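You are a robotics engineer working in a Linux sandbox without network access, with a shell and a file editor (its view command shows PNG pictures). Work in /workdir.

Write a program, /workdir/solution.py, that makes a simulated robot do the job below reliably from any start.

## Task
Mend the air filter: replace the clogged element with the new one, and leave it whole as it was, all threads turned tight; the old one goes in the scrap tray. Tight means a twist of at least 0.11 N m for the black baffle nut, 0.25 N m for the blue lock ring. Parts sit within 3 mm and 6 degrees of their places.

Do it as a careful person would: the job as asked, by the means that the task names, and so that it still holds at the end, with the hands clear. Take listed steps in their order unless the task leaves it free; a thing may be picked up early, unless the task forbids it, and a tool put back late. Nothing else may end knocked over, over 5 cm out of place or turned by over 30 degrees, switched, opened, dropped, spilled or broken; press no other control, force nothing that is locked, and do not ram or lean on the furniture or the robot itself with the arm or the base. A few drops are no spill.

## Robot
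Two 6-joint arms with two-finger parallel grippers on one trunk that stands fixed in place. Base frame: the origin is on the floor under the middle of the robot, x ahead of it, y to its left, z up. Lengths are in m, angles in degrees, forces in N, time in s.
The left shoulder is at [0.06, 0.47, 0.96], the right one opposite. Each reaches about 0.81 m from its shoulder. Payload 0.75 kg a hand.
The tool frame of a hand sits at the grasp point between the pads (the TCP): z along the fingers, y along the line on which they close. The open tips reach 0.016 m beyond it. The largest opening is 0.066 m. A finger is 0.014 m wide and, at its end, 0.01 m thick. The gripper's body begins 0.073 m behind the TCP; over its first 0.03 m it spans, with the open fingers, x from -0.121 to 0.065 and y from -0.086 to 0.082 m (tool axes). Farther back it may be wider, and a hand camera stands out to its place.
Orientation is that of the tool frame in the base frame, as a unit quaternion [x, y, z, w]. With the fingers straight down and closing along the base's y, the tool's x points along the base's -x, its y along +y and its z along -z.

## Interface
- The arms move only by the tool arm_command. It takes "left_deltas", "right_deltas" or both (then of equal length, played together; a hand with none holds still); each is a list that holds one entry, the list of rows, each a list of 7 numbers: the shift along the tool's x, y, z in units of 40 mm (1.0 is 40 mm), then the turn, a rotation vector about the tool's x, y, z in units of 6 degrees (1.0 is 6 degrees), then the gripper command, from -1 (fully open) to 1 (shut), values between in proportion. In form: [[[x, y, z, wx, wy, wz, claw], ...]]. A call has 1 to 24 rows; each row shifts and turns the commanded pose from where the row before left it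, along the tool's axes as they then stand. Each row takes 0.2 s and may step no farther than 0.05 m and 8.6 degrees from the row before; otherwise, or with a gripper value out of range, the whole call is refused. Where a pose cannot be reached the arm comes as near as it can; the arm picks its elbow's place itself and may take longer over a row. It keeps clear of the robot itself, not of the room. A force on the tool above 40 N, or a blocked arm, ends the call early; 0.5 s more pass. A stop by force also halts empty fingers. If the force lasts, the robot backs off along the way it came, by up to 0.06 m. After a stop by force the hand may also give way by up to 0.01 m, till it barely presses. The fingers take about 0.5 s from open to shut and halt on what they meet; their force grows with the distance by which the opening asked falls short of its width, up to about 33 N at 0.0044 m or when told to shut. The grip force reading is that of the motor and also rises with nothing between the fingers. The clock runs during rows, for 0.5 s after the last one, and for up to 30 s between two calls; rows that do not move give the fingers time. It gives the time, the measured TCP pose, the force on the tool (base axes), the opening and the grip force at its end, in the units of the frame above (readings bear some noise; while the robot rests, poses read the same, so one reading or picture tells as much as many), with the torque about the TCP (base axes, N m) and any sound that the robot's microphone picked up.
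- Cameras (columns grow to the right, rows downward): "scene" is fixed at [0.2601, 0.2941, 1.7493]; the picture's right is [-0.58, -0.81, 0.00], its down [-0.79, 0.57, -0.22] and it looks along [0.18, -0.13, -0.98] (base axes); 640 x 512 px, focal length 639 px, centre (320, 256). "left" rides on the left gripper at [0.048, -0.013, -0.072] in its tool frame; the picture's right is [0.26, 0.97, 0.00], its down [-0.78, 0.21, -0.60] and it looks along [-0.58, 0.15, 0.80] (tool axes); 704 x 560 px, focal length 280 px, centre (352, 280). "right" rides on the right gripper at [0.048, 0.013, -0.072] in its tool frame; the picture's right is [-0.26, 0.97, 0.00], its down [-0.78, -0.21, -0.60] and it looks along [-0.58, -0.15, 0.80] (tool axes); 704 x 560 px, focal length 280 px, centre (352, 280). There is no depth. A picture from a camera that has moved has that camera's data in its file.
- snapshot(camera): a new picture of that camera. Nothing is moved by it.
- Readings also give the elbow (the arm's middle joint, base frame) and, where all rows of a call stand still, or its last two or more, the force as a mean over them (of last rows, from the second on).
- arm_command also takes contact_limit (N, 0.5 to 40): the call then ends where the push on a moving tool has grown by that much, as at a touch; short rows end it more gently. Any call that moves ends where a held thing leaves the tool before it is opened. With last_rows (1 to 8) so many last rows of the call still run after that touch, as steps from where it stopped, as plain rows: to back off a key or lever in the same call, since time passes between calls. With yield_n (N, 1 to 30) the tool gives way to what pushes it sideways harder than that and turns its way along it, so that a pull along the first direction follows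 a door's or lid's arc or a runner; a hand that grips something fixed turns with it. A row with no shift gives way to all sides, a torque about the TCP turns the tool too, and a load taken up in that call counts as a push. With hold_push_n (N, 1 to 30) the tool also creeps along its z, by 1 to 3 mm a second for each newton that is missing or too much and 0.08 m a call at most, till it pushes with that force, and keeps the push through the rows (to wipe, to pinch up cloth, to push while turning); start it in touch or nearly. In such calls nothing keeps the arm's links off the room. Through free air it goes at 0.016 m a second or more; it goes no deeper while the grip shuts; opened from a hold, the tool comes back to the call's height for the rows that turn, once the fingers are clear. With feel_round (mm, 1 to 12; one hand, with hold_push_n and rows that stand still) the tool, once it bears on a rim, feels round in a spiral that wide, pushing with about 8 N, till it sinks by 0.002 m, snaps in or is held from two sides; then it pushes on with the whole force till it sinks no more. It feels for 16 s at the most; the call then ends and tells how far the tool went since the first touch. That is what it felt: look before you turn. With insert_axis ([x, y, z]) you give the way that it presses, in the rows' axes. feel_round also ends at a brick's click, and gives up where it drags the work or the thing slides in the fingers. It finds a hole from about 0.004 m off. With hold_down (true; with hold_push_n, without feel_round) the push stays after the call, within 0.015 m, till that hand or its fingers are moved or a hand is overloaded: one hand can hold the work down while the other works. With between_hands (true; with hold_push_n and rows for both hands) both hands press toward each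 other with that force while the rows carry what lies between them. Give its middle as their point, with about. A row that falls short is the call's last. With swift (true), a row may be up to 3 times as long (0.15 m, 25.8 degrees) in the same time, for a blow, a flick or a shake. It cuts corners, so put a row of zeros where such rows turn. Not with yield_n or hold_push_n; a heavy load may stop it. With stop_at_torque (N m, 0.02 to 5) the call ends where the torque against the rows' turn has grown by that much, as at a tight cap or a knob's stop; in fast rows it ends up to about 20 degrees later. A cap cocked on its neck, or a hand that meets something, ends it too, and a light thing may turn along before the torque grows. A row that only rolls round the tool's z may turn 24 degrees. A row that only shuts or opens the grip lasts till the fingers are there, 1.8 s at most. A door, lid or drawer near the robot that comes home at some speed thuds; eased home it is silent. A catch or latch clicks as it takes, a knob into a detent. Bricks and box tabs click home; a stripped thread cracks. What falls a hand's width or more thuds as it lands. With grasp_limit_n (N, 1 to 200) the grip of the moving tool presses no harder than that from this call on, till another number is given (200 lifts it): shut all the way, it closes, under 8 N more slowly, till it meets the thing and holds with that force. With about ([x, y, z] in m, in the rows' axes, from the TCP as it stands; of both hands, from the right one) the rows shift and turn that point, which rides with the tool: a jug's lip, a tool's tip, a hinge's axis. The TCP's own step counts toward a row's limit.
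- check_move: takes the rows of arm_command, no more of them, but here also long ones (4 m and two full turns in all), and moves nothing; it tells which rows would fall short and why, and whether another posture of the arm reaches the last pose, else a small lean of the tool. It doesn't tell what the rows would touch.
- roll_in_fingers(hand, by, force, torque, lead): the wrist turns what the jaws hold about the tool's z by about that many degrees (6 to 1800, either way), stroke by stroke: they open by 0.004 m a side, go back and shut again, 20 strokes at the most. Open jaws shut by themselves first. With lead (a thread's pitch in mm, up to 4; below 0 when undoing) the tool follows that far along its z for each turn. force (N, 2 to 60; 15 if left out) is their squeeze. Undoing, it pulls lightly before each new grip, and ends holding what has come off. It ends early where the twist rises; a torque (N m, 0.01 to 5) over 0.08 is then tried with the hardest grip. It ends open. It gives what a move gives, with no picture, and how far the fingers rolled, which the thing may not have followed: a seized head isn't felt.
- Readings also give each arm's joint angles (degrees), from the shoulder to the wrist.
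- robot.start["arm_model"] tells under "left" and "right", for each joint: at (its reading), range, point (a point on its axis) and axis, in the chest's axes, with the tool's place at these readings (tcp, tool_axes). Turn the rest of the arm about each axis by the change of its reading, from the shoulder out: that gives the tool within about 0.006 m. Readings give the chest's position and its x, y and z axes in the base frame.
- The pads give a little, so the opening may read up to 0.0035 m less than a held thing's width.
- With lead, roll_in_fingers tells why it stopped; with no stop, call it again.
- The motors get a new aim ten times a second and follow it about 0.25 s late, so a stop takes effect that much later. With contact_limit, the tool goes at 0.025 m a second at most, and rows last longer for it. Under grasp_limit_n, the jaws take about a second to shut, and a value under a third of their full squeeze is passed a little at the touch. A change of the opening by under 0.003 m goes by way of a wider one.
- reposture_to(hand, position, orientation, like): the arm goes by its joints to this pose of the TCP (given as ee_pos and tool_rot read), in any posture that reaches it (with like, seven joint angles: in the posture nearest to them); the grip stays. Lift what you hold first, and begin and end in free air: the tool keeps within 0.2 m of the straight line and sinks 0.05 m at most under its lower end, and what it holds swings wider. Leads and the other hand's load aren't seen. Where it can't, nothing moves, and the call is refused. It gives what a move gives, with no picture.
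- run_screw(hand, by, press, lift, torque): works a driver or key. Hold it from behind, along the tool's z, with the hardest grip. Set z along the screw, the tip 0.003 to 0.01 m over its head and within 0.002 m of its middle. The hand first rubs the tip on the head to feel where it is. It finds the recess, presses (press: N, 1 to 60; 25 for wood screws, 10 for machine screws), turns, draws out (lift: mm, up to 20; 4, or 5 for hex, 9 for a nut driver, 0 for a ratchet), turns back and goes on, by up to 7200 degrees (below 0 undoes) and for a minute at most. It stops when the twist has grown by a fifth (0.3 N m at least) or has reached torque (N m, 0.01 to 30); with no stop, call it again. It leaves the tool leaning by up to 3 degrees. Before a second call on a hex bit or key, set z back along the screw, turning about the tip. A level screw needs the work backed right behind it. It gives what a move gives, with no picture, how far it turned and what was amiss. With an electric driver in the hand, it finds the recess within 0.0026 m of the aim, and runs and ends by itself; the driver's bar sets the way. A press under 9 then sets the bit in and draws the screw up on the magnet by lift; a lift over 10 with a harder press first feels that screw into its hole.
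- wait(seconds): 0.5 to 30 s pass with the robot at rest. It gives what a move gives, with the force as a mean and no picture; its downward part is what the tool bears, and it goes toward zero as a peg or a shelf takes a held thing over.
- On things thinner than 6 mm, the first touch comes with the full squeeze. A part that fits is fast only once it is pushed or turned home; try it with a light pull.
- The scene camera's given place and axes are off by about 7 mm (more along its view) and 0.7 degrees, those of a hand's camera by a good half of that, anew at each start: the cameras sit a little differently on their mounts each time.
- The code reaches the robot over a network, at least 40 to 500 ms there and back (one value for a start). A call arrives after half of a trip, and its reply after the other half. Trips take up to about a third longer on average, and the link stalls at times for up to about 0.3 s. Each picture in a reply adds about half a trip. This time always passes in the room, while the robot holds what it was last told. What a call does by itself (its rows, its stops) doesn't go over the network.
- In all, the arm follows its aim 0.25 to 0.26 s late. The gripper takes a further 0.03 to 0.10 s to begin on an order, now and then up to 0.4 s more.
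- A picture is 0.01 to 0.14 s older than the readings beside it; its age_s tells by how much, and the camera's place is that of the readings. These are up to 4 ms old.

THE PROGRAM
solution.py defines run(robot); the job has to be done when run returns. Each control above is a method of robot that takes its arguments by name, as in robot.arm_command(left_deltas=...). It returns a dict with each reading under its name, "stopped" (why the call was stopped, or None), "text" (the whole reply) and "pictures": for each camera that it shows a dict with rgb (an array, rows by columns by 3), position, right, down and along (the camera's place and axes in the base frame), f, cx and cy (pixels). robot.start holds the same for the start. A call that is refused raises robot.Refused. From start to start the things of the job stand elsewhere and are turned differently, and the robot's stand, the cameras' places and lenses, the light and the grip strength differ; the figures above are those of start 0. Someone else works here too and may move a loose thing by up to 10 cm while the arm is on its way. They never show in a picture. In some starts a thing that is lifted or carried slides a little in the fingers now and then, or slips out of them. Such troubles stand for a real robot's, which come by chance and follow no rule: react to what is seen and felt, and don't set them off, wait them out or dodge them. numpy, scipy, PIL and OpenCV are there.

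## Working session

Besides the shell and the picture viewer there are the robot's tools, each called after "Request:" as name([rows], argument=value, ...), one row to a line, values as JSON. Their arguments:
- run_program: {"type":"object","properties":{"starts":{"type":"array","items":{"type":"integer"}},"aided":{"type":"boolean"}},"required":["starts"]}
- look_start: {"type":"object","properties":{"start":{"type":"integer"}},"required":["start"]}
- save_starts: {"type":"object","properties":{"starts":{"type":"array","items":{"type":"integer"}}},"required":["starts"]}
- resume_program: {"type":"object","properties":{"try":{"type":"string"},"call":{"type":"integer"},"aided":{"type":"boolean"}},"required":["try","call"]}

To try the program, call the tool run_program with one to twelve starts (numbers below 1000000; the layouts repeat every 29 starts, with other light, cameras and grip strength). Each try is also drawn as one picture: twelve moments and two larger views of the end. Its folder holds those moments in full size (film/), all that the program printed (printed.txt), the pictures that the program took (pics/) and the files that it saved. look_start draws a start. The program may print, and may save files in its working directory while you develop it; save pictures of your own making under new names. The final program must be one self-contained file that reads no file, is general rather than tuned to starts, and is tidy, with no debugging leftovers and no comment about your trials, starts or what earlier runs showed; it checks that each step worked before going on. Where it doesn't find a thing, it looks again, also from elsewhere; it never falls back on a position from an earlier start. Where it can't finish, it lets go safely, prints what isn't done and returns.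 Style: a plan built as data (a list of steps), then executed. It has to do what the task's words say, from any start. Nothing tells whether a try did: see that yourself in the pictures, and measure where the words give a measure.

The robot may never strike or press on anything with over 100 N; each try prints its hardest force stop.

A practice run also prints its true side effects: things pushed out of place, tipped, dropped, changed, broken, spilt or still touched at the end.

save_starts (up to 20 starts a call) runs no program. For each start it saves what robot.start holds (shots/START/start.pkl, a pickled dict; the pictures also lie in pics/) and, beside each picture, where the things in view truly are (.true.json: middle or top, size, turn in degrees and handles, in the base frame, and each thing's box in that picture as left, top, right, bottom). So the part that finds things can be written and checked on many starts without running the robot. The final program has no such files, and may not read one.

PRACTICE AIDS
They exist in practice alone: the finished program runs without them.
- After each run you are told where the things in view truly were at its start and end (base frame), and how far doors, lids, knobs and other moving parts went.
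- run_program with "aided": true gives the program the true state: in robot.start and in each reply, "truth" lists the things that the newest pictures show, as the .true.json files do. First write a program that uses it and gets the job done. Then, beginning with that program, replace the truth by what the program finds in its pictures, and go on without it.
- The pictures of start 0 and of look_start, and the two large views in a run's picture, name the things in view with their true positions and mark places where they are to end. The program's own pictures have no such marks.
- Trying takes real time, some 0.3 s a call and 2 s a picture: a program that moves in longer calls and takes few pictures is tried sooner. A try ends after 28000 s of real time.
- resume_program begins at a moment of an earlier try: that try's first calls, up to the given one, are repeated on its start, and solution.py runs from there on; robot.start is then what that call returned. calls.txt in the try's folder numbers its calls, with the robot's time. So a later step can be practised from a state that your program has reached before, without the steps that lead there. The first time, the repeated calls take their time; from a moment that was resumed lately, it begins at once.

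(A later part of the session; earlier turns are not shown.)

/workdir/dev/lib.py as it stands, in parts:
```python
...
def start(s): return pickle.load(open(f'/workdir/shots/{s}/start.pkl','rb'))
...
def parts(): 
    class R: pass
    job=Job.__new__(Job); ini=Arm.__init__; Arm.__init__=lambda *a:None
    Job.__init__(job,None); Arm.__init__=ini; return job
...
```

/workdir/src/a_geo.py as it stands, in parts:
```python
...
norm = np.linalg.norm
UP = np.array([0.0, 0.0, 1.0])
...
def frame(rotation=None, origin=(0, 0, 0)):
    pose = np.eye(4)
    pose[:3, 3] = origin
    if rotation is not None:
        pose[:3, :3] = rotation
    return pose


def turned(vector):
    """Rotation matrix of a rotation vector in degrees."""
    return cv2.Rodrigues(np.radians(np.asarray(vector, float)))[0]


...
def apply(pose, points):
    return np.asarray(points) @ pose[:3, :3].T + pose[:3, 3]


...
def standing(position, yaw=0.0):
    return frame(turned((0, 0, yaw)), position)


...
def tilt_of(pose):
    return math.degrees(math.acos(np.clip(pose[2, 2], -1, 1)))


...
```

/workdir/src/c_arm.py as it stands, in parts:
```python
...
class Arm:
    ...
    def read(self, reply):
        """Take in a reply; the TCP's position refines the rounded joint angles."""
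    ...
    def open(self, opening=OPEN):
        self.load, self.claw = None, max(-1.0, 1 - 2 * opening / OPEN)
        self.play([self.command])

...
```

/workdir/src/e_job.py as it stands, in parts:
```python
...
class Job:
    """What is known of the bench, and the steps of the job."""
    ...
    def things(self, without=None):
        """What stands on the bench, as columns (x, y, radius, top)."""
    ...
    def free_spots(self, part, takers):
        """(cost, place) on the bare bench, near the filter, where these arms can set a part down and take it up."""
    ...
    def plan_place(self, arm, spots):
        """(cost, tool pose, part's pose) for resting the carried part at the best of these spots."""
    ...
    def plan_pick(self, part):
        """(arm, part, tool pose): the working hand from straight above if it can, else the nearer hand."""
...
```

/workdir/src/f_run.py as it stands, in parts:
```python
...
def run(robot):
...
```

Request:
run_program(starts=[300,301,302,303,304,305,306,307,308,309,310,311])

```text
start 300: the program ran to its end; ended at 723 s after 436 calls; force stops 0; side effects: none; picture: runs/028_start300/film.png
truly, at the start (base frame, m): yellow swirl ring middle [0.315, 0.08, 0.796], turned -90.0 degrees; new element middle [0.377, 0.183, 0.755], turned -170.0 degrees; clear filter bowl middle [0.315, 0.08, 0.831], turned -90.0 degrees; black baffle nut middle [0.315, 0.08, 0.836], turned -90.0 degrees; blue lock ring middle [0.315, 0.08, 0.797], turned -90.0 degrees; clogged element middle [0.315, 0.08, 0.814], turned -90.0 degrees; filter scrap top [0.397, 0.345, 0.744], turned -78.0 degrees; scrap tray middle [0.397, 0.345, 0.754], turned -78.0 degrees; leaflet middle [0.657, 0.056, 0.873], turned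 -84.0 degrees
truly, at the end (base frame, m): yellow swirl ring middle [0.315, 0.08, 0.796], turned -90.0 degrees; new element middle [0.315, 0.08, 0.814], turned 180.0 degrees; clear filter bowl middle [0.315, 0.081, 0.831], turned -90.0 degrees; black baffle nut middle [0.315, 0.08, 0.836], turned 37.0 degrees; blue lock ring middle [0.315, 0.08, 0.797], turned 153.0 degrees; clogged element middle [0.398, 0.345, 0.759], turned -44.0 degrees; filter scrap top [0.397, 0.345, 0.744], turned -78.0 degrees; blue abrasive flap middle [0.345, -0.494, 0.766], turned 0.0 degrees; red abrasive flap middle [0.409, -0.494, 0.766], turned 0.0 degrees; green abrasive flap middle [0.281, -0.494, 0.766], turned 0.0 degrees; scrap tray middle [0.397, 0.345, 0.754], turned -78.0 degrees; red abrasive flap middle [0.345, -0.54, 0.766], turned 0.0 degrees; blue abrasive flap middle [0.409, -0.54, 0.766], turned 0.0 degrees; blue abrasive flap middle [0.281, -0.54, 0.766], turned 0.0 degrees; cream flap holder middle [0.345, -0.54, 0.747], turned -90.0 degrees; green abrasive flap middle [0.345, -0.586, 0.766], turned 0.0 degrees
The filter is mended and the clogged element is in the scrap tray.

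start 301: the program ran to its end; ended at 936 s after 464 calls; force stops 0; side effects: none; picture: runs/028_start301/film.png
truly, at the start (base frame, m): yellow swirl ring middle [0.415, 0.18, 0.796], turned -90.0 degrees; new element middle [0.403, -0.086, 0.755], turned -47.0 degrees; clear filter bowl middle [0.415, 0.18, 0.831], turned -90.0 degrees; black baffle nut middle [0.415, 0.18, 0.836], turned -90.0 degrees; blue lock ring middle [0.415, 0.18, 0.797], turned -90.0 degrees; clogged element middle [0.415, 0.18, 0.814], turned -90.0 degrees; filter scrap top [0.48, 0.361, 0.744], turned -90.0 degrees
truly, at the end (base frame, m): yellow swirl ring middle [0.415, 0.18, 0.796], turned -90.0 degrees; new element middle [0.415, 0.18, 0.814], turned -48.0 degrees; clear filter bowl middle [0.415, 0.181, 0.831], turned -91.0 degrees; black baffle nut middle [0.415, 0.18, 0.836], turned 81.0 degrees; blue lock ring middle [0.415, 0.18, 0.797], turned 101.0 degrees; clogged element middle [0.481, 0.362, 0.759], turned -60.0 degrees; filter scrap top [0.481, 0.361, 0.744], turned -90.0 degrees; green abrasive flap middle [0.381, -0.394, 0.766], turned 0.0 degrees; blue abrasive flap middle [0.381, -0.44, 0.766], turned 0.0 degrees; red abrasive flap middle [0.381, -0.486, 0.766], turned 0.0 degrees; blue abrasive flap middle [0.445, -0.394, 0.766], turned 0.0 degrees; red abrasive flap middle [0.445, -0.44, 0.766], turned 0.0 degrees; green abrasive flap middle [0.445, -0.486, 0.766], turned 0.0 degrees; cream flap holder middle [0.445, -0.44, 0.747], turned -90.0 degrees; red abrasive flap middle [0.509, -0.394, 0.766], turned 0.0 degrees; blue abrasive flap middle [0.509, -0.44, 0.766], turned 0.0 degrees
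The filter is mended and the clogged element is in the scrap tray.

start 302: the program ran to its end; ended at 797 s after 470 calls; force stops 0; side effects: none; picture: runs/028_start302/film.png
truly, at the start (base frame, m): yellow swirl ring middle [0.315, 0.08, 0.796], turned -90.0 degrees; new element middle [0.407, 0.06, 0.755], turned 43.0 degrees; clear filter bowl middle [0.315, 0.08, 0.831], turned -90.0 degrees; black baffle nut middle [0.315, 0.08, 0.836], turned -90.0 degrees; blue lock ring middle [0.315, 0.08, 0.797], turned -90.0 degrees; clogged element middle [0.315, 0.08, 0.814], turned -90.0 degrees; filter scrap top [0.376, 0.272, 0.744], turned -70.0 degrees; scrap tray middle [0.376, 0.272, 0.754], turned -70.0 degrees; leaflet middle [0.642, -0.049, 0.873], turned -108.0 degrees
truly, at the end (base frame, m): yellow swirl ring middle [0.315, 0.08, 0.796], turned -90.0 degrees; new element middle [0.315, 0.08, 0.814], turned 43.0 degrees; clear filter bowl middle [0.315, 0.08, 0.831], turned -89.0 degrees; black baffle nut middle [0.315, 0.08, 0.836], turned -27.0 degrees; blue lock ring middle [0.315, 0.08, 0.797], turned 97.0 degrees; clogged element middle [0.377, 0.269, 0.759], turned -59.0 degrees; filter scrap top [0.376, 0.272, 0.744], turned -70.0 degrees; blue abrasive flap middle [0.345, -0.494, 0.766], turned 0.0 degrees; red abrasive flap middle [0.409, -0.494, 0.766], turned 0.0 degrees; green abrasive flap middle [0.281, -0.494, 0.766], turned 0.0 degrees; red abrasive flap middle [0.345, -0.54, 0.766], turned 0.0 degrees; blue abrasive flap middle [0.409, -0.54, 0.766], turned 0.0 degrees; blue abrasive flap middle [0.281, -0.54, 0.766], turned 0.0 degrees; cream flap holder middle [0.345, -0.54, 0.747], turned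 -90.0 degrees; scrap tray middle [0.376, 0.272, 0.754], turned -70.0 degrees; green abrasive flap middle [0.345, -0.586, 0.766], turned 0.0 degrees
Trying to put the baffle nut on the stud: neither hand can reach the baffle nut.
Trying to put the baffle nut on the stud: neither hand can reach the baffle nut.
The filter is mended and the clogged element is in the scrap tray.

start 303: the program ran to its end; ended at 940 s after 461 calls; force stops 0; side effects: none; picture: runs/028_start303/film.png
truly, at the start (base frame, m): yellow swirl ring middle [0.365, 0.08, 0.796], turned -90.0 degrees; new element middle [0.292, -0.081, 0.755], turned -171.0 degrees; clear filter bowl middle [0.365, 0.08, 0.831], turned -90.0 degrees; black baffle nut middle [0.365, 0.08, 0.836], turned -90.0 degrees; blue lock ring middle [0.365, 0.08, 0.797], turned -90.0 degrees; clogged element middle [0.365, 0.08, 0.814], turned -90.0 degrees; filter scrap top [0.38, 0.316, 0.744], turned -121.0 degrees; scrap tray middle [0.38, 0.316, 0.754], turned -121.0 degrees
truly, at the end (base frame, m): yellow swirl ring middle [0.365, 0.08, 0.796], turned -90.0 degrees; new element middle [0.365, 0.08, 0.814], turned -173.0 degrees; clear filter bowl middle [0.365, 0.081, 0.831], turned -90.0 degrees; black baffle nut middle [0.365, 0.08, 0.836], turned 34.0 degrees; blue lock ring middle [0.365, 0.08, 0.797], turned 84.0 degrees; clogged element middle [0.382, 0.313, 0.759], turned -75.0 degrees; filter scrap top [0.38, 0.316, 0.744], turned -121.0 degrees; green abrasive flap middle [0.331, -0.494, 0.766], turned 0.0 degrees; blue abrasive flap middle [0.395, -0.494, 0.766], turned 0.0 degrees; scrap tray middle [0.38, 0.316, 0.754], turned -121.0 degrees; red abrasive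 flap middle [0.459, -0.494, 0.766], turned 0.0 degrees; blue abrasive flap middle [0.331, -0.54, 0.766], turned 0.0 degrees; red abrasive flap middle [0.395, -0.54, 0.766], turned 0.0 degrees; blue abrasive flap middle [0.459, -0.54, 0.766], turned 0.0 degrees; cream flap holder middle [0.395, -0.54, 0.747], turned -90.0 degrees; red abrasive flap middle [0.331, -0.586, 0.766], turned 0.0 degrees
The filter is mended and the clogged element is in the scrap tray.

start 304: the program ran to its end; ended at 792 s after 461 calls; force stops 0; side effects: none; picture: runs/028_start304/film.png
truly, at the start (base frame, m): yellow swirl ring middle [0.415, 0.13, 0.796], turned -90.0 degrees; new element middle [0.375, 0.04, 0.755], turned 125.0 degrees; clear filter bowl middle [0.415, 0.13, 0.831], turned -90.0 degrees; black baffle nut middle [0.415, 0.13, 0.836], turned -90.0 degrees; blue lock ring middle [0.415, 0.13, 0.797], turned -90.0 degrees; clogged element middle [0.415, 0.13, 0.814], turned -90.0 degrees; filter scrap top [0.497, 0.355, 0.744], turned -97.0 degrees; scrap tray middle [0.497, 0.355, 0.754], turned -97.0 degrees
truly, at the end (base frame, m): yellow swirl ring middle [0.415, 0.13, 0.796], turned -90.0 degrees; new element middle [0.415, 0.13, 0.814], turned 125.0 degrees; clear filter bowl middle [0.415, 0.13, 0.831], turned -91.0 degrees; black baffle nut middle [0.415, 0.13, 0.836], turned 47.0 degrees; blue lock ring middle [0.415, 0.13, 0.797], turned 123.0 degrees; clogged element middle [0.498, 0.355, 0.759], turned -60.0 degrees; filter scrap top [0.497, 0.355, 0.744], turned -97.0 degrees; green abrasive flap middle [0.381, -0.444, 0.766], turned 0.0 degrees; blue abrasive flap middle [0.381, -0.49, 0.766], turned 0.0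 degrees; blue abrasive flap middle [0.445, -0.444, 0.766], turned 0.0 degrees; red abrasive flap middle [0.445, -0.49, 0.766], turned 0.0 degrees; red abrasive flap middle [0.381, -0.536, 0.766], turned 0.0 degrees; green abrasive flap middle [0.445, -0.536, 0.766], turned 0.0 degrees; red abrasive flap middle [0.509, -0.444, 0.766], turned 0.0 degrees; cream flap holder middle [0.445, -0.49, 0.747], turned -90.0 degrees; blue abrasive flap middle [0.509, -0.49, 0.766], turned 0.0 degrees
The filter is mended and the clogged element is in the scrap tray.

start 305: the program ran to its end; ended at 890 s after 450 calls; force stops 0; side effects: none; picture: runs/028_start305/film.png
truly, at the start (base frame, m): yellow swirl ring middle [0.415, 0.08, 0.796], turned -90.0 degrees; new element middle [0.453, 0.252, 0.755], turned 78.0 degrees; clear filter bowl middle [0.415, 0.08, 0.831], turned -90.0 degrees; black baffle nut middle [0.415, 0.08, 0.836], turned -90.0 degrees; blue lock ring middle [0.415, 0.08, 0.797], turned -90.0 degrees; clogged element middle [0.415, 0.08, 0.814], turned -90.0 degrees; filter scrap top [0.345, 0.321, 0.744], turned -118.0 degrees; scrap tray middle [0.345, 0.321, 0.754], turned -118.0 degrees; leaflet middle [0.647, 0.088, 0.873], turned -82.0 degrees
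truly, at the end (base frame, m): yellow swirl ring middle [0.415, 0.08, 0.796], turned -90.0 degrees; new element middle [0.415, 0.08, 0.814], turned 105.0 degrees; clear filter bowl middle [0.415, 0.08, 0.831], turned -90.0 degrees; black baffle nut middle [0.415, 0.08, 0.836], turned -15.0 degrees; blue lock ring middle [0.415, 0.08, 0.797], turned 131.0 degrees; clogged element middle [0.349, 0.32, 0.759], turned -75.0 degrees; filter scrap top [0.346, 0.32, 0.744], turned -118.0 degrees; green abrasive flap middle [0.381, -0.494, 0.766], turned 0.0 degrees; blue abrasive flap middle [0.445, -0.494, 0.766], turned 0.0 degrees; blue abrasive flap middle [0.381, -0.54, 0.766], turned 0.0 degrees; scrap tray middle [0.346, 0.32, 0.754], turned -118.0 degrees; red abrasive flap middle [0.445, -0.54, 0.766], turned 0.0 degrees; red abrasive flap middle [0.509, -0.494, 0.766], turned 0.0 degrees; red abrasive flap middle [0.381, -0.586, 0.766], turned 0.0 degrees; cream flap holder middle [0.445, -0.54, 0.747], turned -90.0 degrees; green abrasive flap middle [0.445, -0.586, 0.766], turned 0.0 degrees
The filter is mended and the clogged element is in the scrap tray.

start 306: the program ran to its end; ended at 837 s after 434 calls; force stops 0; side effects: none; picture: runs/028_start306/film.png
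truly, at the start (base frame, m): yellow swirl ring middle [0.415, 0.13, 0.796], turned -90.0 degrees; new element middle [0.294, -0.058, 0.755], turned -55.0 degrees; clear filter bowl middle [0.415, 0.13, 0.831], turned -90.0 degrees; black baffle nut middle [0.415, 0.13, 0.836], turned -90.0 degrees; blue lock ring middle [0.415, 0.13, 0.797], turned -90.0 degrees; clogged element middle [0.415, 0.13, 0.814], turned -90.0 degrees; filter scrap top [0.334, 0.284, 0.744], turned -69.0 degrees; scrap tray middle [0.334, 0.284, 0.754], turned -69.0 degrees; leaflet middle [0.678, 0.029, 0.873], turned -94.0 degrees
truly, at the end (base frame, m): new element middle [0.415, 0.13, 0.814], turned -56.0 degrees; clear filter bowl middle [0.416, 0.13, 0.831], turned -91.0 degrees; black baffle nut middle [0.415, 0.13, 0.836], turned 97.0 degrees; blue lock ring middle [0.415, 0.13, 0.797], turned 149.0 degrees; clogged element middle [0.337, 0.284, 0.759], turned -60.0 degrees; filter scrap top [0.334, 0.284, 0.744], turned -69.0 degrees; green abrasive flap middle [0.381, -0.444, 0.766], turned 0.0 degrees; blue abrasive flap middle [0.381, -0.49, 0.766], turned 0.0 degrees; blue abrasive flap middle [0.445, -0.444, 0.766], turned 0.0 degrees; red abrasive flap middle [0.445, -0.49, 0.766], turned 0.0 degrees; red abrasive flap middle [0.381, -0.536, 0.766], turned 0.0 degrees; green abrasive flap middle [0.445, -0.536, 0.766], turned 0.0 degrees; cream flap holder middle [0.445, -0.49, 0.747], turned -90.0 degrees; red abrasive flap middle [0.509, -0.444, 0.766], turned 0.0 degrees; blue abrasive flap middle [0.509, -0.49, 0.766], turned 0.0 degrees; scrap tray middle [0.334, 0.284, 0.754], turned -69.0 degrees
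The filter is mended and the clogged element is in the scrap tray.

start 307: the program ran to its end; ended at 934 s after 536 calls; force stops 0; side effects: none; picture: runs/028_start307/film.png
truly, at the start (base frame, m): yellow swirl ring middle [0.465, 0.08, 0.796], turned -90.0 degrees; new element middle [0.485, -0.096, 0.755], turned -11.0 degrees; clear filter bowl middle [0.465, 0.08, 0.831], turned -90.0 degrees; black baffle nut middle [0.465, 0.08, 0.836], turned -90.0 degrees; blue lock ring middle [0.465, 0.08, 0.797], turned -90.0 degrees; clogged element middle [0.465, 0.08, 0.814], turned -90.0 degrees; filter scrap top [0.516, 0.344, 0.744], turned -72.0 degrees; scrap tray middle [0.516, 0.344, 0.754], turned -72.0 degrees; leaflet middle [0.734, 0.2, 0.873], turned -100.0 degrees
truly, at the end (base frame, m): yellow swirl ring middle [0.465, 0.08, 0.796], turned -90.0 degrees; new element middle [0.465, 0.079, 0.814], turned -10.0 degrees; clear filter bowl middle [0.465, 0.079, 0.831], turned -91.0 degrees; black baffle nut middle [0.465, 0.08, 0.836], turned 103.0 degrees; blue lock ring middle [0.465, 0.08, 0.797], turned -38.0 degrees; clogged element middle [0.518, 0.338, 0.759], turned -60.0 degrees; filter scrap top [0.516, 0.344, 0.744], turned -72.0 degrees; green abrasive flap middle [0.431, -0.494, 0.766], turned 0.0 degrees; blue abrasive flap middle [0.431, -0.54, 0.766], turned 0.0 degrees; blue abrasive flap middle [0.495, -0.494, 0.766], turned 0.0 degrees; red abrasive flap middle [0.495, -0.54, 0.766], turned 0.0 degrees; red abrasive flap middle [0.431, -0.586, 0.766], turned 0.0 degrees; scrap tray middle [0.516, 0.344, 0.754], turned -72.0 degrees; cream flap holder middle [0.495, -0.54, 0.747], turned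 -90.0 degrees; red abrasive flap middle [0.559, -0.494, 0.766], turned 0.0 degrees; green abrasive flap middle [0.495, -0.586, 0.766], turned 0.0 degrees
The filter is mended and the clogged element is in the scrap tray.

start 308: the program ran to its end; ended at 851 s after 462 calls; force stops 0; side effects: none; picture: runs/028_start308/film.png
truly, at the start (base frame, m): yellow swirl ring middle [0.415, 0.08, 0.796], turned -90.0 degrees; new element middle [0.456, -0.107, 0.755], turned 76.0 degrees; clear filter bowl middle [0.415, 0.08, 0.831], turned -90.0 degrees; black baffle nut middle [0.415, 0.08, 0.836], turned -90.0 degrees; blue lock ring middle [0.415, 0.08, 0.797], turned -90.0 degrees; clogged element middle [0.415, 0.08, 0.814], turned -90.0 degrees; filter scrap top [0.456, 0.263, 0.744], turned -77.0 degrees; scrap tray middle [0.456, 0.263, 0.754], turned -77.0 degrees; leaflet middle [0.672, 0.22, 0.873], turned -82.0 degrees
truly, at the end (base frame, m): clogged element middle [0.46, 0.262, 0.759], turned -179.0 degrees; filter scrap top [0.456, 0.263, 0.744], turned -77.0 degrees; green abrasive flap middle [0.381, -0.494, 0.766], turned 0.0 degrees; blue abrasive flap middle [0.445, -0.494, 0.766], turned 0.0 degrees; blue abrasive flap middle [0.381, -0.54, 0.766], turned 0.0 degrees; red abrasive flap middle [0.445, -0.54, 0.766], turned 0.0 degrees; red abrasive flap middle [0.509, -0.494, 0.766], turned 0.0 degrees; red abrasive flap middle [0.381, -0.586, 0.766], turned 0.0 degrees; cream flap holder middle [0.445, -0.54, 0.747], turned -90.0 degrees; green abrasive flap middle [0.445, -0.586, 0.766], turned 0.0 degrees; blue abrasive flap middle [0.509, -0.54, 0.766], turned 0.0 degrees; scrap tray middle [0.456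, 0.263, 0.754], turned -77.0 degrees; green abrasive flap middle [0.509, -0.586, 0.766], turned 0.0 degrees; leaflet middle [0.672, 0.22, 0.873], turned -82.0 degrees
The filter is mended and the clogged element is in the scrap tray.

start 309: the program ran to its end; ended at 802 s after 473 calls; force stops 0; side effects: none; picture: runs/028_start309/film.png
truly, at the start (base frame, m): yellow swirl ring middle [0.415, 0.08, 0.796], turned -90.0 degrees; new element middle [0.385, -0.173, 0.755], turned -164.0 degrees; clear filter bowl middle [0.415, 0.08, 0.831], turned -90.0 degrees; black baffle nut middle [0.415, 0.08, 0.836], turned -90.0 degrees; blue lock ring middle [0.415, 0.08, 0.797], turned -90.0 degrees; clogged element middle [0.415, 0.08, 0.814], turned -90.0 degrees; filter scrap top [0.371, 0.308, 0.744], turned -124.0 degrees; scrap tray middle [0.371, 0.308, 0.754], turned -124.0 degrees; leaflet middle [0.642, 0.086, 0.873], turned -93.0 degrees
truly, at the end (base frame, m): new element middle [0.415, 0.08, 0.814], turned -166.0 degrees; clear filter bowl middle [0.415, 0.08, 0.831], turned -89.0 degrees; black baffle nut middle [0.415, 0.08, 0.836], turned 49.0 degrees; blue lock ring middle [0.415, 0.08, 0.797], turned 81.0 degrees; clogged element middle [0.373, 0.308, 0.759], turned -74.0 degrees; filter scrap top [0.372, 0.308, 0.744], turned -125.0 degrees; green abrasive flap middle [0.381, -0.494, 0.766], turned 0.0 degrees; blue abrasive flap middle [0.445, -0.494, 0.766], turned 0.0 degrees; scrap tray middle [0.372, 0.308, 0.754], turned -125.0 degrees; blue abrasive flap middle [0.381, -0.54, 0.766], turned 0.0 degrees; red abrasive flap middle [0.445, -0.54, 0.766], turned 0.0 degrees; red abrasive flap middle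 [0.509, -0.494, 0.766], turned 0.0 degrees; red abrasive flap middle [0.381, -0.586, 0.766], turned 0.0 degrees; cream flap holder middle [0.445, -0.54, 0.747], turned -90.0 degrees; green abrasive flap middle [0.445, -0.586, 0.766], turned 0.0 degrees; blue abrasive flap middle [0.509, -0.54, 0.766], turned 0.0 degrees
The filter is mended and the clogged element is in the scrap tray.

start 310: the program ran to its end; ended at 975 s after 516 calls; force stops 0; side effects: none; picture: runs/028_start310/film.png
truly, at the start (base frame, m): yellow swirl ring middle [0.365, 0.13, 0.796], turned -90.0 degrees; new element middle [0.368, -0.044, 0.755], turned -29.0 degrees; clear filter bowl middle [0.365, 0.13, 0.831], turned -90.0 degrees; black baffle nut middle [0.365, 0.13, 0.836], turned -90.0 degrees; blue lock ring middle [0.365, 0.13, 0.797], turned -90.0 degrees; clogged element middle [0.365, 0.13, 0.814], turned -90.0 degrees; filter scrap top [0.311, 0.392, 0.744], turned -92.0 degrees; leaflet middle [0.623, 0.022, 0.873], turned -102.0 degrees; scrap tray middle [0.311, 0.392, 0.754], turned -92.0 degrees
truly, at the end (base frame, m): new element middle [0.365, 0.13, 0.814], turned -47.0 degrees; clear filter bowl middle [0.365, 0.13, 0.831], turned -90.0 degrees; black baffle nut middle [0.365, 0.13, 0.836], turned 23.0 degrees; blue lock ring middle [0.365, 0.13, 0.797], turned 89.0 degrees; clogged element middle [0.311, 0.39, 0.759], turned -60.0 degrees; filter scrap top [0.312, 0.392, 0.744], turned -92.0 degrees; green abrasive flap middle [0.331, -0.444, 0.766], turned 0.0 degrees; blue abrasive flap middle [0.395, -0.444, 0.766], turned 0.0 degrees; blue abrasive flap middle [0.331, -0.49, 0.766], turned 0.0 degrees; red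 abrasive flap middle [0.395, -0.49, 0.766], turned 0.0 degrees; scrap tray middle [0.312, 0.392, 0.754], turned -92.0 degrees; red abrasive flap middle [0.459, -0.444, 0.766], turned 0.0 degrees; red abrasive flap middle [0.331, -0.536, 0.766], turned 0.0 degrees; green abrasive flap middle [0.395, -0.536, 0.766], turned 0.0 degrees; blue abrasive flap middle [0.459, -0.49, 0.766], turned 0.0 degrees; cream flap holder middle [0.395, -0.49, 0.747], turned -90.0 degrees
The filter is mended and the clogged element is in the scrap tray.

start 311: the program ran to its end; ended at 944 s after 476 calls; force stops 0; side effects: none; picture: runs/028_start311/film.png
truly, at the start (base frame, m): yellow swirl ring middle [0.465, 0.08, 0.796], turned -90.0 degrees; new element middle [0.484, -0.104, 0.755], turned 168.0 degrees; clear filter bowl middle [0.465, 0.08, 0.831], turned -90.0 degrees; black baffle nut middle [0.465, 0.08, 0.836], turned -90.0 degrees; blue lock ring middle [0.465, 0.08, 0.797], turned -90.0 degrees; clogged element middle [0.465, 0.08, 0.814], turned -90.0 degrees; filter scrap top [0.459, 0.346, 0.744], turned -77.0 degrees; scrap tray middle [0.459, 0.346, 0.754], turned -77.0 degrees; leaflet middle [0.678, 0.045, 0.873], turned -82.0 degrees
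truly, at the end (base frame, m): new element middle [0.465, 0.079, 0.814], turned 148.0 degrees; clear filter bowl middle [0.466, 0.08, 0.831], turned -90.0 degrees; black baffle nut middle [0.465, 0.08, 0.836], turned -9.0 degrees; blue lock ring middle [0.465, 0.08, 0.797], turned 138.0 degrees; clogged element middle [0.46, 0.346, 0.759], turned -60.0 degrees; filter scrap top [0.459, 0.346, 0.744], turned -77.0 degrees; green abrasive flap middle [0.431, -0.494, 0.766], turned 0.0 degrees; blue abrasive flap middle [0.431, -0.54, 0.766], turned 0.0 degrees; blue abrasive flap middle [0.495, -0.494, 0.766], turned 0.0 degrees; scrap tray middle [0.459, 0.346, 0.754], turned -77.0 degrees; red abrasive flap middle [0.495, -0.54, 0.766], turned 0.0 degrees; red abrasive flap middle [0.431, -0.586, 0.766], turned 0.0 degrees; cream flap holder middle [0.495, -0.54, 0.747], turned -90.0 degrees; red abrasive flap middle [0.559, -0.494, 0.766], turned 0.0 degrees; green abrasive flap middle [0.495, -0.586, 0.766], turned 0.0 degrees
The filter is mended and the clogged element is in the scrap tray.
```

```bash
cd /workdir; cp solution.py /workdir/dev/solution_028.py; ls runs/028_start308 runs/028_start308/film; ls runs/028_start302/pics | wc -l; ls runs/028_start302/pics | head -5
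```

```text
runs/028_start308:
calls.txt
film
film.png
pics
printed.txt
solution.py

runs/028_start308/film:
00_0s.png
01_40s.png
02_68s.png
03_103s.png
04_149s.png
05_213s.png
06_268s.png
07_370s.png
08_513s.png
09_671s.png
10_746s.png
11_851s.png
220
000_left.json
000_left.png
000_right.json
000_right.png
000_scene.json
```

View /workdir/runs/028_start308/film.png

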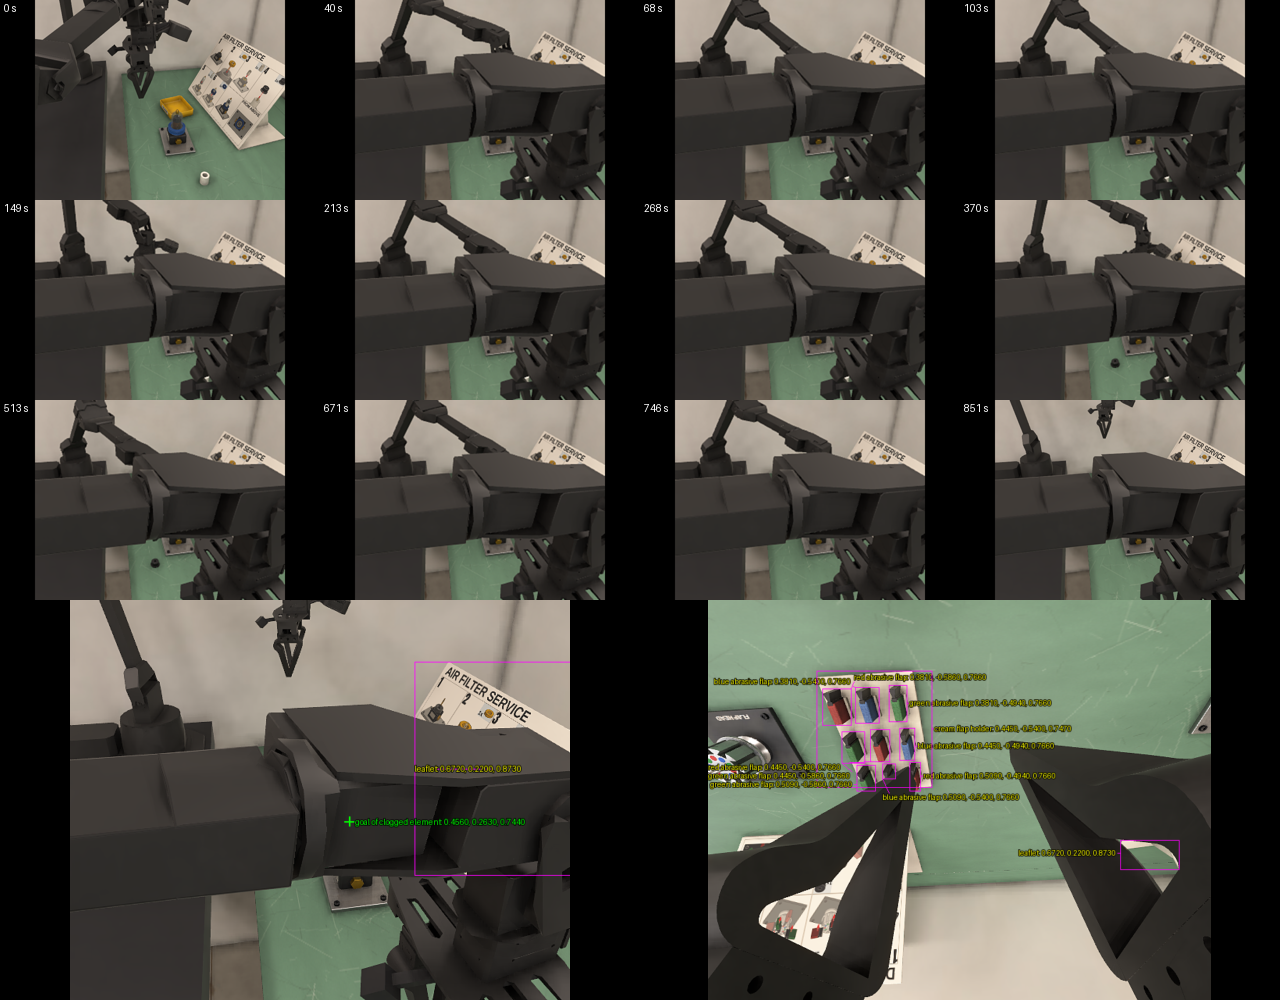

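View /workdir/runs/028_start302/film.png

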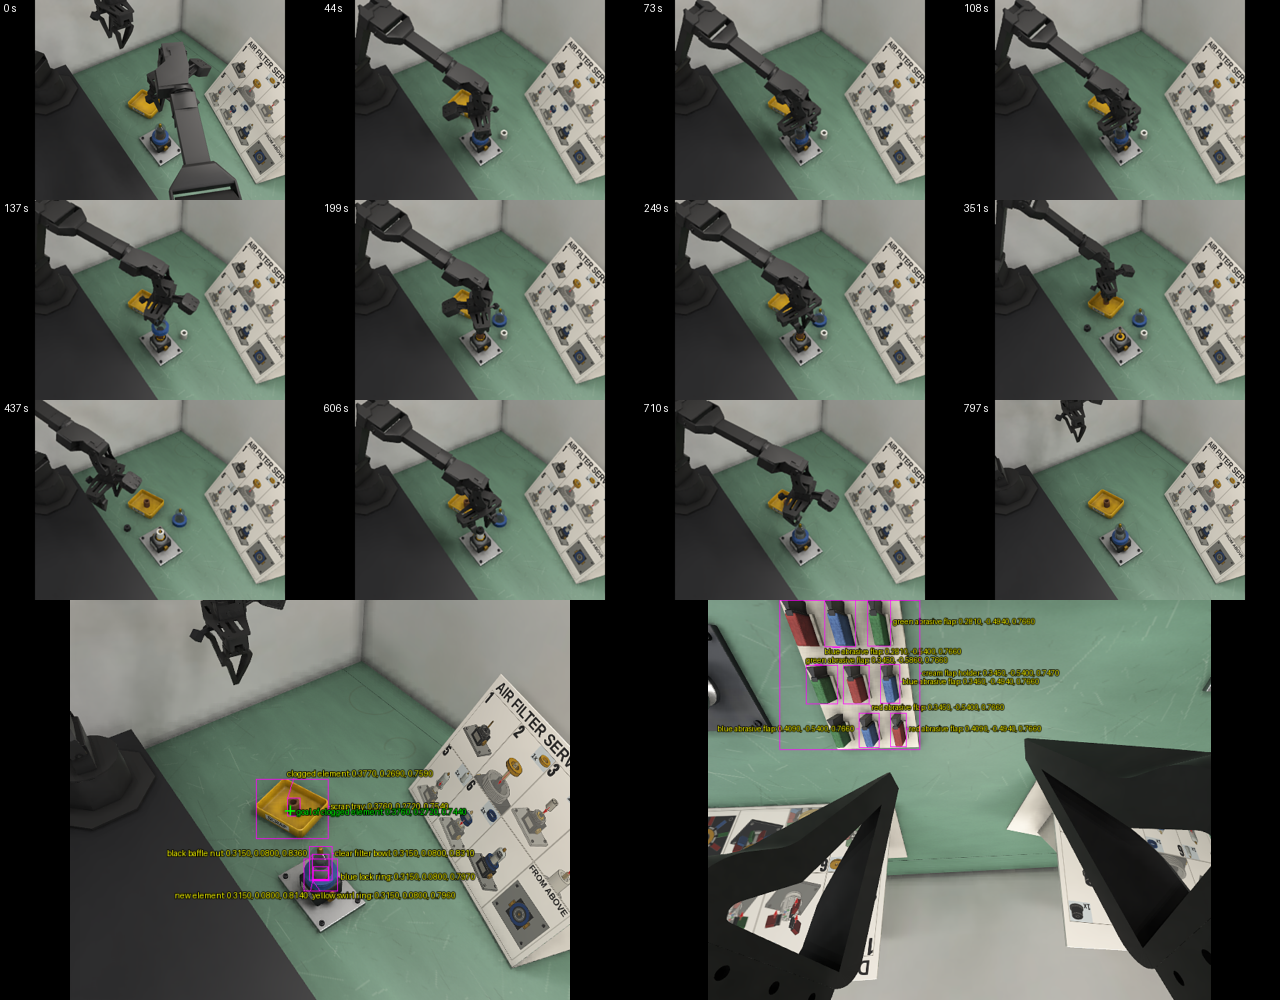

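```bash
cd /workdir; ls runs/028_start308/pics/*.png | tail -4; python3 - <<'EOF'
import cv2,glob,numpy as np
f=sorted(glob.glob('runs/028_start308/pics/*left.png'))[-4:]
ims=[cv2.imread(x) for x in f]
cv2.imwrite('/tmp/m.png',cv2.resize(np.vstack([np.hstack(ims[:2]),np.hstack(ims[2:])]),None,fx=.8,fy=.8,interpolation=cv2.INTER_AREA))
EOF
```

```text
runs/028_start308/pics/494_left.png
runs/028_start308/pics/500_left.png
runs/028_start308/pics/513_left.png
runs/028_start308/pics/514_left.png
```

View /tmp/m.png

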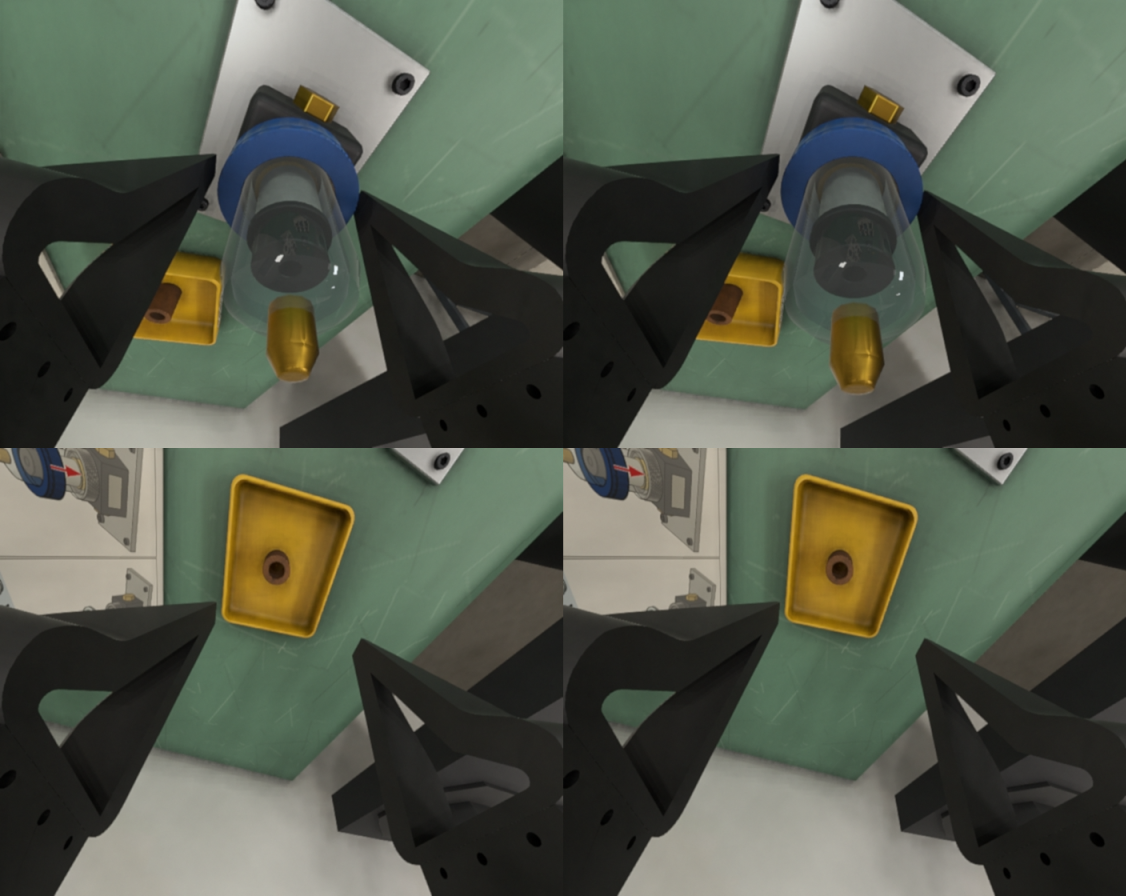

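```bash
cd /workdir; for d in runs/02[146]_start*; do grep -A4 -E "pick .* False" $d/dbg.txt | grep -E "pick .*False|sight .* True" | head -2 | sed -E "s/.*pick (.*) (left|right) False (\[[^]]*\]).*/\1 from \3/; s/.*TRUE (\[[^]]*\]).*/ to \1/" | tr '\n' ' ' | sed "s|^\(.\)|${d:5} \1|"; grep -qE "pick .* False" $d/dbg.txt && echo; done
cat > dev/t9.py <<'EOF'
exec(open('/workdir/dev/lib.py').read())
import multiprocessing as mp
def load(run,k):
    st=pickle.load(open(f'{run}/step{k}.pkl','rb')); rb=types.SimpleNamespace(start=pickle.load(open(f'{run}/start.pkl','rb')))
    job=Job(rb); job.__dict__.update(st['job']); job.hand=job.arms[st['hand']]
    for n,p in st['parts'].items(): job.parts[n].pose=p
    for arm,a in zip(job.arms,st['arms']): arm.__dict__.update(a)
    return job,st['F']
def one(run):
    rng=np.random.default_rng(1); out=[]
    job,F=load(run,3); base=lambda p:np.round(apply(job.hand.bench,p)[:2],3).tolist()
    for k,key in ((3,'bowl'),(5,'nut')):
        j2,_=load(run,k); j2.parts['bowl'].pose=job.parts['bowl'].pose
        part=j2.parts[key]; arm=j2.hand; arm.load=part; arm.hold=frame(turned((0,180,0)),part.grip_height*UP)
        c,tool,rest=j2.plan_place(arm,j2.free_spots(part,{arm})); job.parts[key].pose=rest; out.append(f'{key} {base(rest[:3,3])} c{c:.0f}')
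    spots={k:job.parts[k].pose for k in ('bowl','nut','new')}
    job.free=load(run,7)[0].free
    for key in ('new','nut','bowl'):
        part=job.parts[key]; job.parts['old'].pose=standing(job.tray+.004*UP); bad=[]; n=0; leans=0
        while n<14:
            a=rng.uniform(0,2*np.pi); r=0 if n==0 else rng.uniform(.04,.1); p=spots[key][:3,3]*(1,1,0)+r*np.array([np.cos(a),np.sin(a),0])
            th=job.things(part); b=apply(job.hand.bench,p)
            if n and ((norm(th[:,:2]-p[:2],axis=1)-th[:,2]).min()<part.radius+.008 or b[0]<.23): continue
            n+=1; part.pose=standing(p)
            try: arm,_,tool=job.plan_pick(part); leans+=tilt_of(tool)<179
            except Trouble: bad.append(base(p))
        out.append(f'{key} lean {leans} bad {bad}')
        part.pose=standing(part.rest*UP)
    return f'{run[5:]} {np.round(F,3).tolist()} '+' | '.join(out)
if __name__=='__main__':
    with mp.Pool(4) as pool:
        for l in pool.imap(one,sorted(glob.glob('runs/02[46]_start*'))): print(l,flush=True)
EOF
nproc; time OMP_NUM_THREADS=1 python3 dev/t9.py
```

```text
021_start2 baffle nut from [-64.4, 108.6, 22.8]  to [-87.0, 56.0] 
021_start3 new element from [-113.4, -124.1, 30.0]  to [-88.0, -185.0] 
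024_start125 new element from [-15.6, -256.6, 29.9]  to [48.0, -295.0] 
024_start127 baffle nut from [-75.5, 129.7, 23.9]  to [-13.0, 136.0] 
024_start133 new element from [18.7, -172.9, 31.5]  to [-32.0, -168.0] 
026_start200 baffle nut from [-76.6, 127.1, 23.5]  to [-50.0, 219.0] 
026_start204 new element from [103.3, -225.0, 32.6]  to [123.0, -179.0] 
026_start207 baffle nut from [-74.7, 128.0, 22.8]  to [-94.0, 34.0] 
026_start211 baffle nut from [36.3, 209.5, 23.1]  to [84.0, 184.0] 
2
024_start120 [0.415, 0.08] bowl [0.526, 0.17] c-23 | nut [0.338, 0.207] c-19 | new lean 0 bad [] | nut lean 0 bad [] | bowl lean 9 bad []
024_start121 [0.415, 0.08] bowl [0.498, 0.285] c-21 | nut [0.331, -0.009] c-18 | new lean 0 bad [] | nut lean 0 bad [] | bowl lean 0 bad []
024_start122 [0.415, 0.08] bowl [0.334, 0.205] c-23 | nut [0.515, 0.154] c-18 | new lean 0 bad [] | nut lean 10 bad [] | bowl lean 0 bad []
024_start123 [0.365, 0.13] bowl [0.491, 0.123] c-23 | nut [0.283, 0.002] c-19 | new lean 0 bad [] | nut lean 2 bad [] | bowl lean 5 bad []
024_start124 [0.415, 0.08] bowl [0.338, 0.205] c-23 | nut [0.449, 0.29] c-18 | new lean 0 bad [] | nut lean 0 bad [] | bowl lean 0 bad []
024_start125 [0.415, 0.13] bowl [0.349, 0.01] c-23 | nut [0.455, 0.281] c-19 | new lean 0 bad [] | nut lean 0 bad [] | bowl lean 0 bad []
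024_start126 [0.315, 0.08] bowl [0.449, 0.083] c-23 | nut [0.258, 0.221] c-19 | new lean 0 bad [] | nut lean 0 bad [] | bowl lean 8 bad []
024_start127 [0.415, 0.18] bowl [0.543, 0.2] c-23 | nut [0.341, 0.312] c-20 | new lean 0 bad [] | nut lean 0 bad [] | bowl lean 9 bad []
024_start129 [0.365, 0.08] bowl [0.493, 0.124] c-23 | nut [0.285, 0.211] c-19 | new lean 2 bad [] | nut lean 1 bad [] | bowl lean 4 bad []
024_start131 [0.415, 0.08] bowl [0.337, 0.188] c-22 | nut [0.335, -0.008] c-18 | new lean 0 bad [] | nut lean 0 bad [] | bowl lean 0 bad []
024_start132 [0.415, 0.13] bowl [0.473, 0.244] c-22 | nut [0.317, -0.011] c-19 | new lean 0 bad [] | nut lean 1 bad [] | bowl lean 0 bad []
024_start133 [0.465, 0.08] bowl [0.398, 0.214] c-23 | nut [0.546, 0.204] c-19 | new lean 5 bad [] | nut lean 12 bad [] | bowl lean 0 bad []
026_start200 [0.365, 0.13] bowl [0.488, 0.14] c-23 | nut [0.288, 0.255] c-19 | new lean 10 bad [[0.56, 0.079], [0.535, 0.117], [0.549, 0.095]] | nut lean 1 bad [] | bowl lean 5 bad []
026_start201 [0.465, 0.08] bowl [0.542, 0.196] c-22 | nut [0.577, 0.331] c-17 | new lean 2 bad [] | nut lean 4 bad [] | bowl lean 6 bad []
026_start202 [0.465, 0.13] bowl [0.566, 0.243] c-23 | nut [0.534, 0.379] c-18 | new lean 0 bad [] | nut lean 0 bad [] | bowl lean 5 bad []
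026_start203 [0.515, 0.13] bowl [0.431, 0.242] c-22 | nut [0.414, 0.042] c-18 | new lean 2 bad [] | nut lean 3 bad [] | bowl lean 0 bad []
026_start204 [0.415, 0.08] bowl [0.328, -0.015] c-21 | nut [0.515, 0.323] c-18 | new lean 6 bad [] | nut lean 0 bad [] | bowl lean 1 bad []
026_start205 [0.465, 0.08] bowl [0.542, 0.196] c-23 | nut [0.549, 0.336] c-18 | new lean 0 bad [] | nut lean 0 bad [] | bowl lean 4 bad []
026_start206 [0.465, 0.13] bowl [0.517, 0.26] c-23 | nut [0.377, 0.012] c-19 | new lean 0 bad [] | nut lean 1 bad [] | bowl lean 1 bad []
026_start207 [0.415, 0.08] bowl [0.528, 0.178] c-23 | nut [0.343, 0.211] c-19 | new lean 0 bad [] | nut lean 0 bad [] | bowl lean 10 bad []
026_start208 [0.415, 0.08] bowl [0.495, 0.275] c-21 | nut [0.321, -0.016] c-18 | new lean 0 bad [] | nut lean 0 bad [] | bowl lean 0 bad []
026_start209 [0.415, 0.08] bowl [0.339, 0.207] c-23 | nut [0.519, 0.162] c-19 | new lean 0 bad [] | nut lean 9 bad [] | bowl lean 0 bad []
026_start210 [0.365, 0.13] bowl [0.484, 0.116] c-23 | nut [0.31, -0.025] c-19 | new lean 0 bad [] | nut lean 0 bad [] | bowl lean 7 bad []
026_start211 [0.415, 0.08] bowl [0.341, 0.207] c-23 | nut [0.453, 0.291] c-18 | new lean 0 bad [] | nut lean 0 bad [] | bowl lean 0 bad []
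real	3m53.074s
user	7m24.562s
sys	0m6.098s
```

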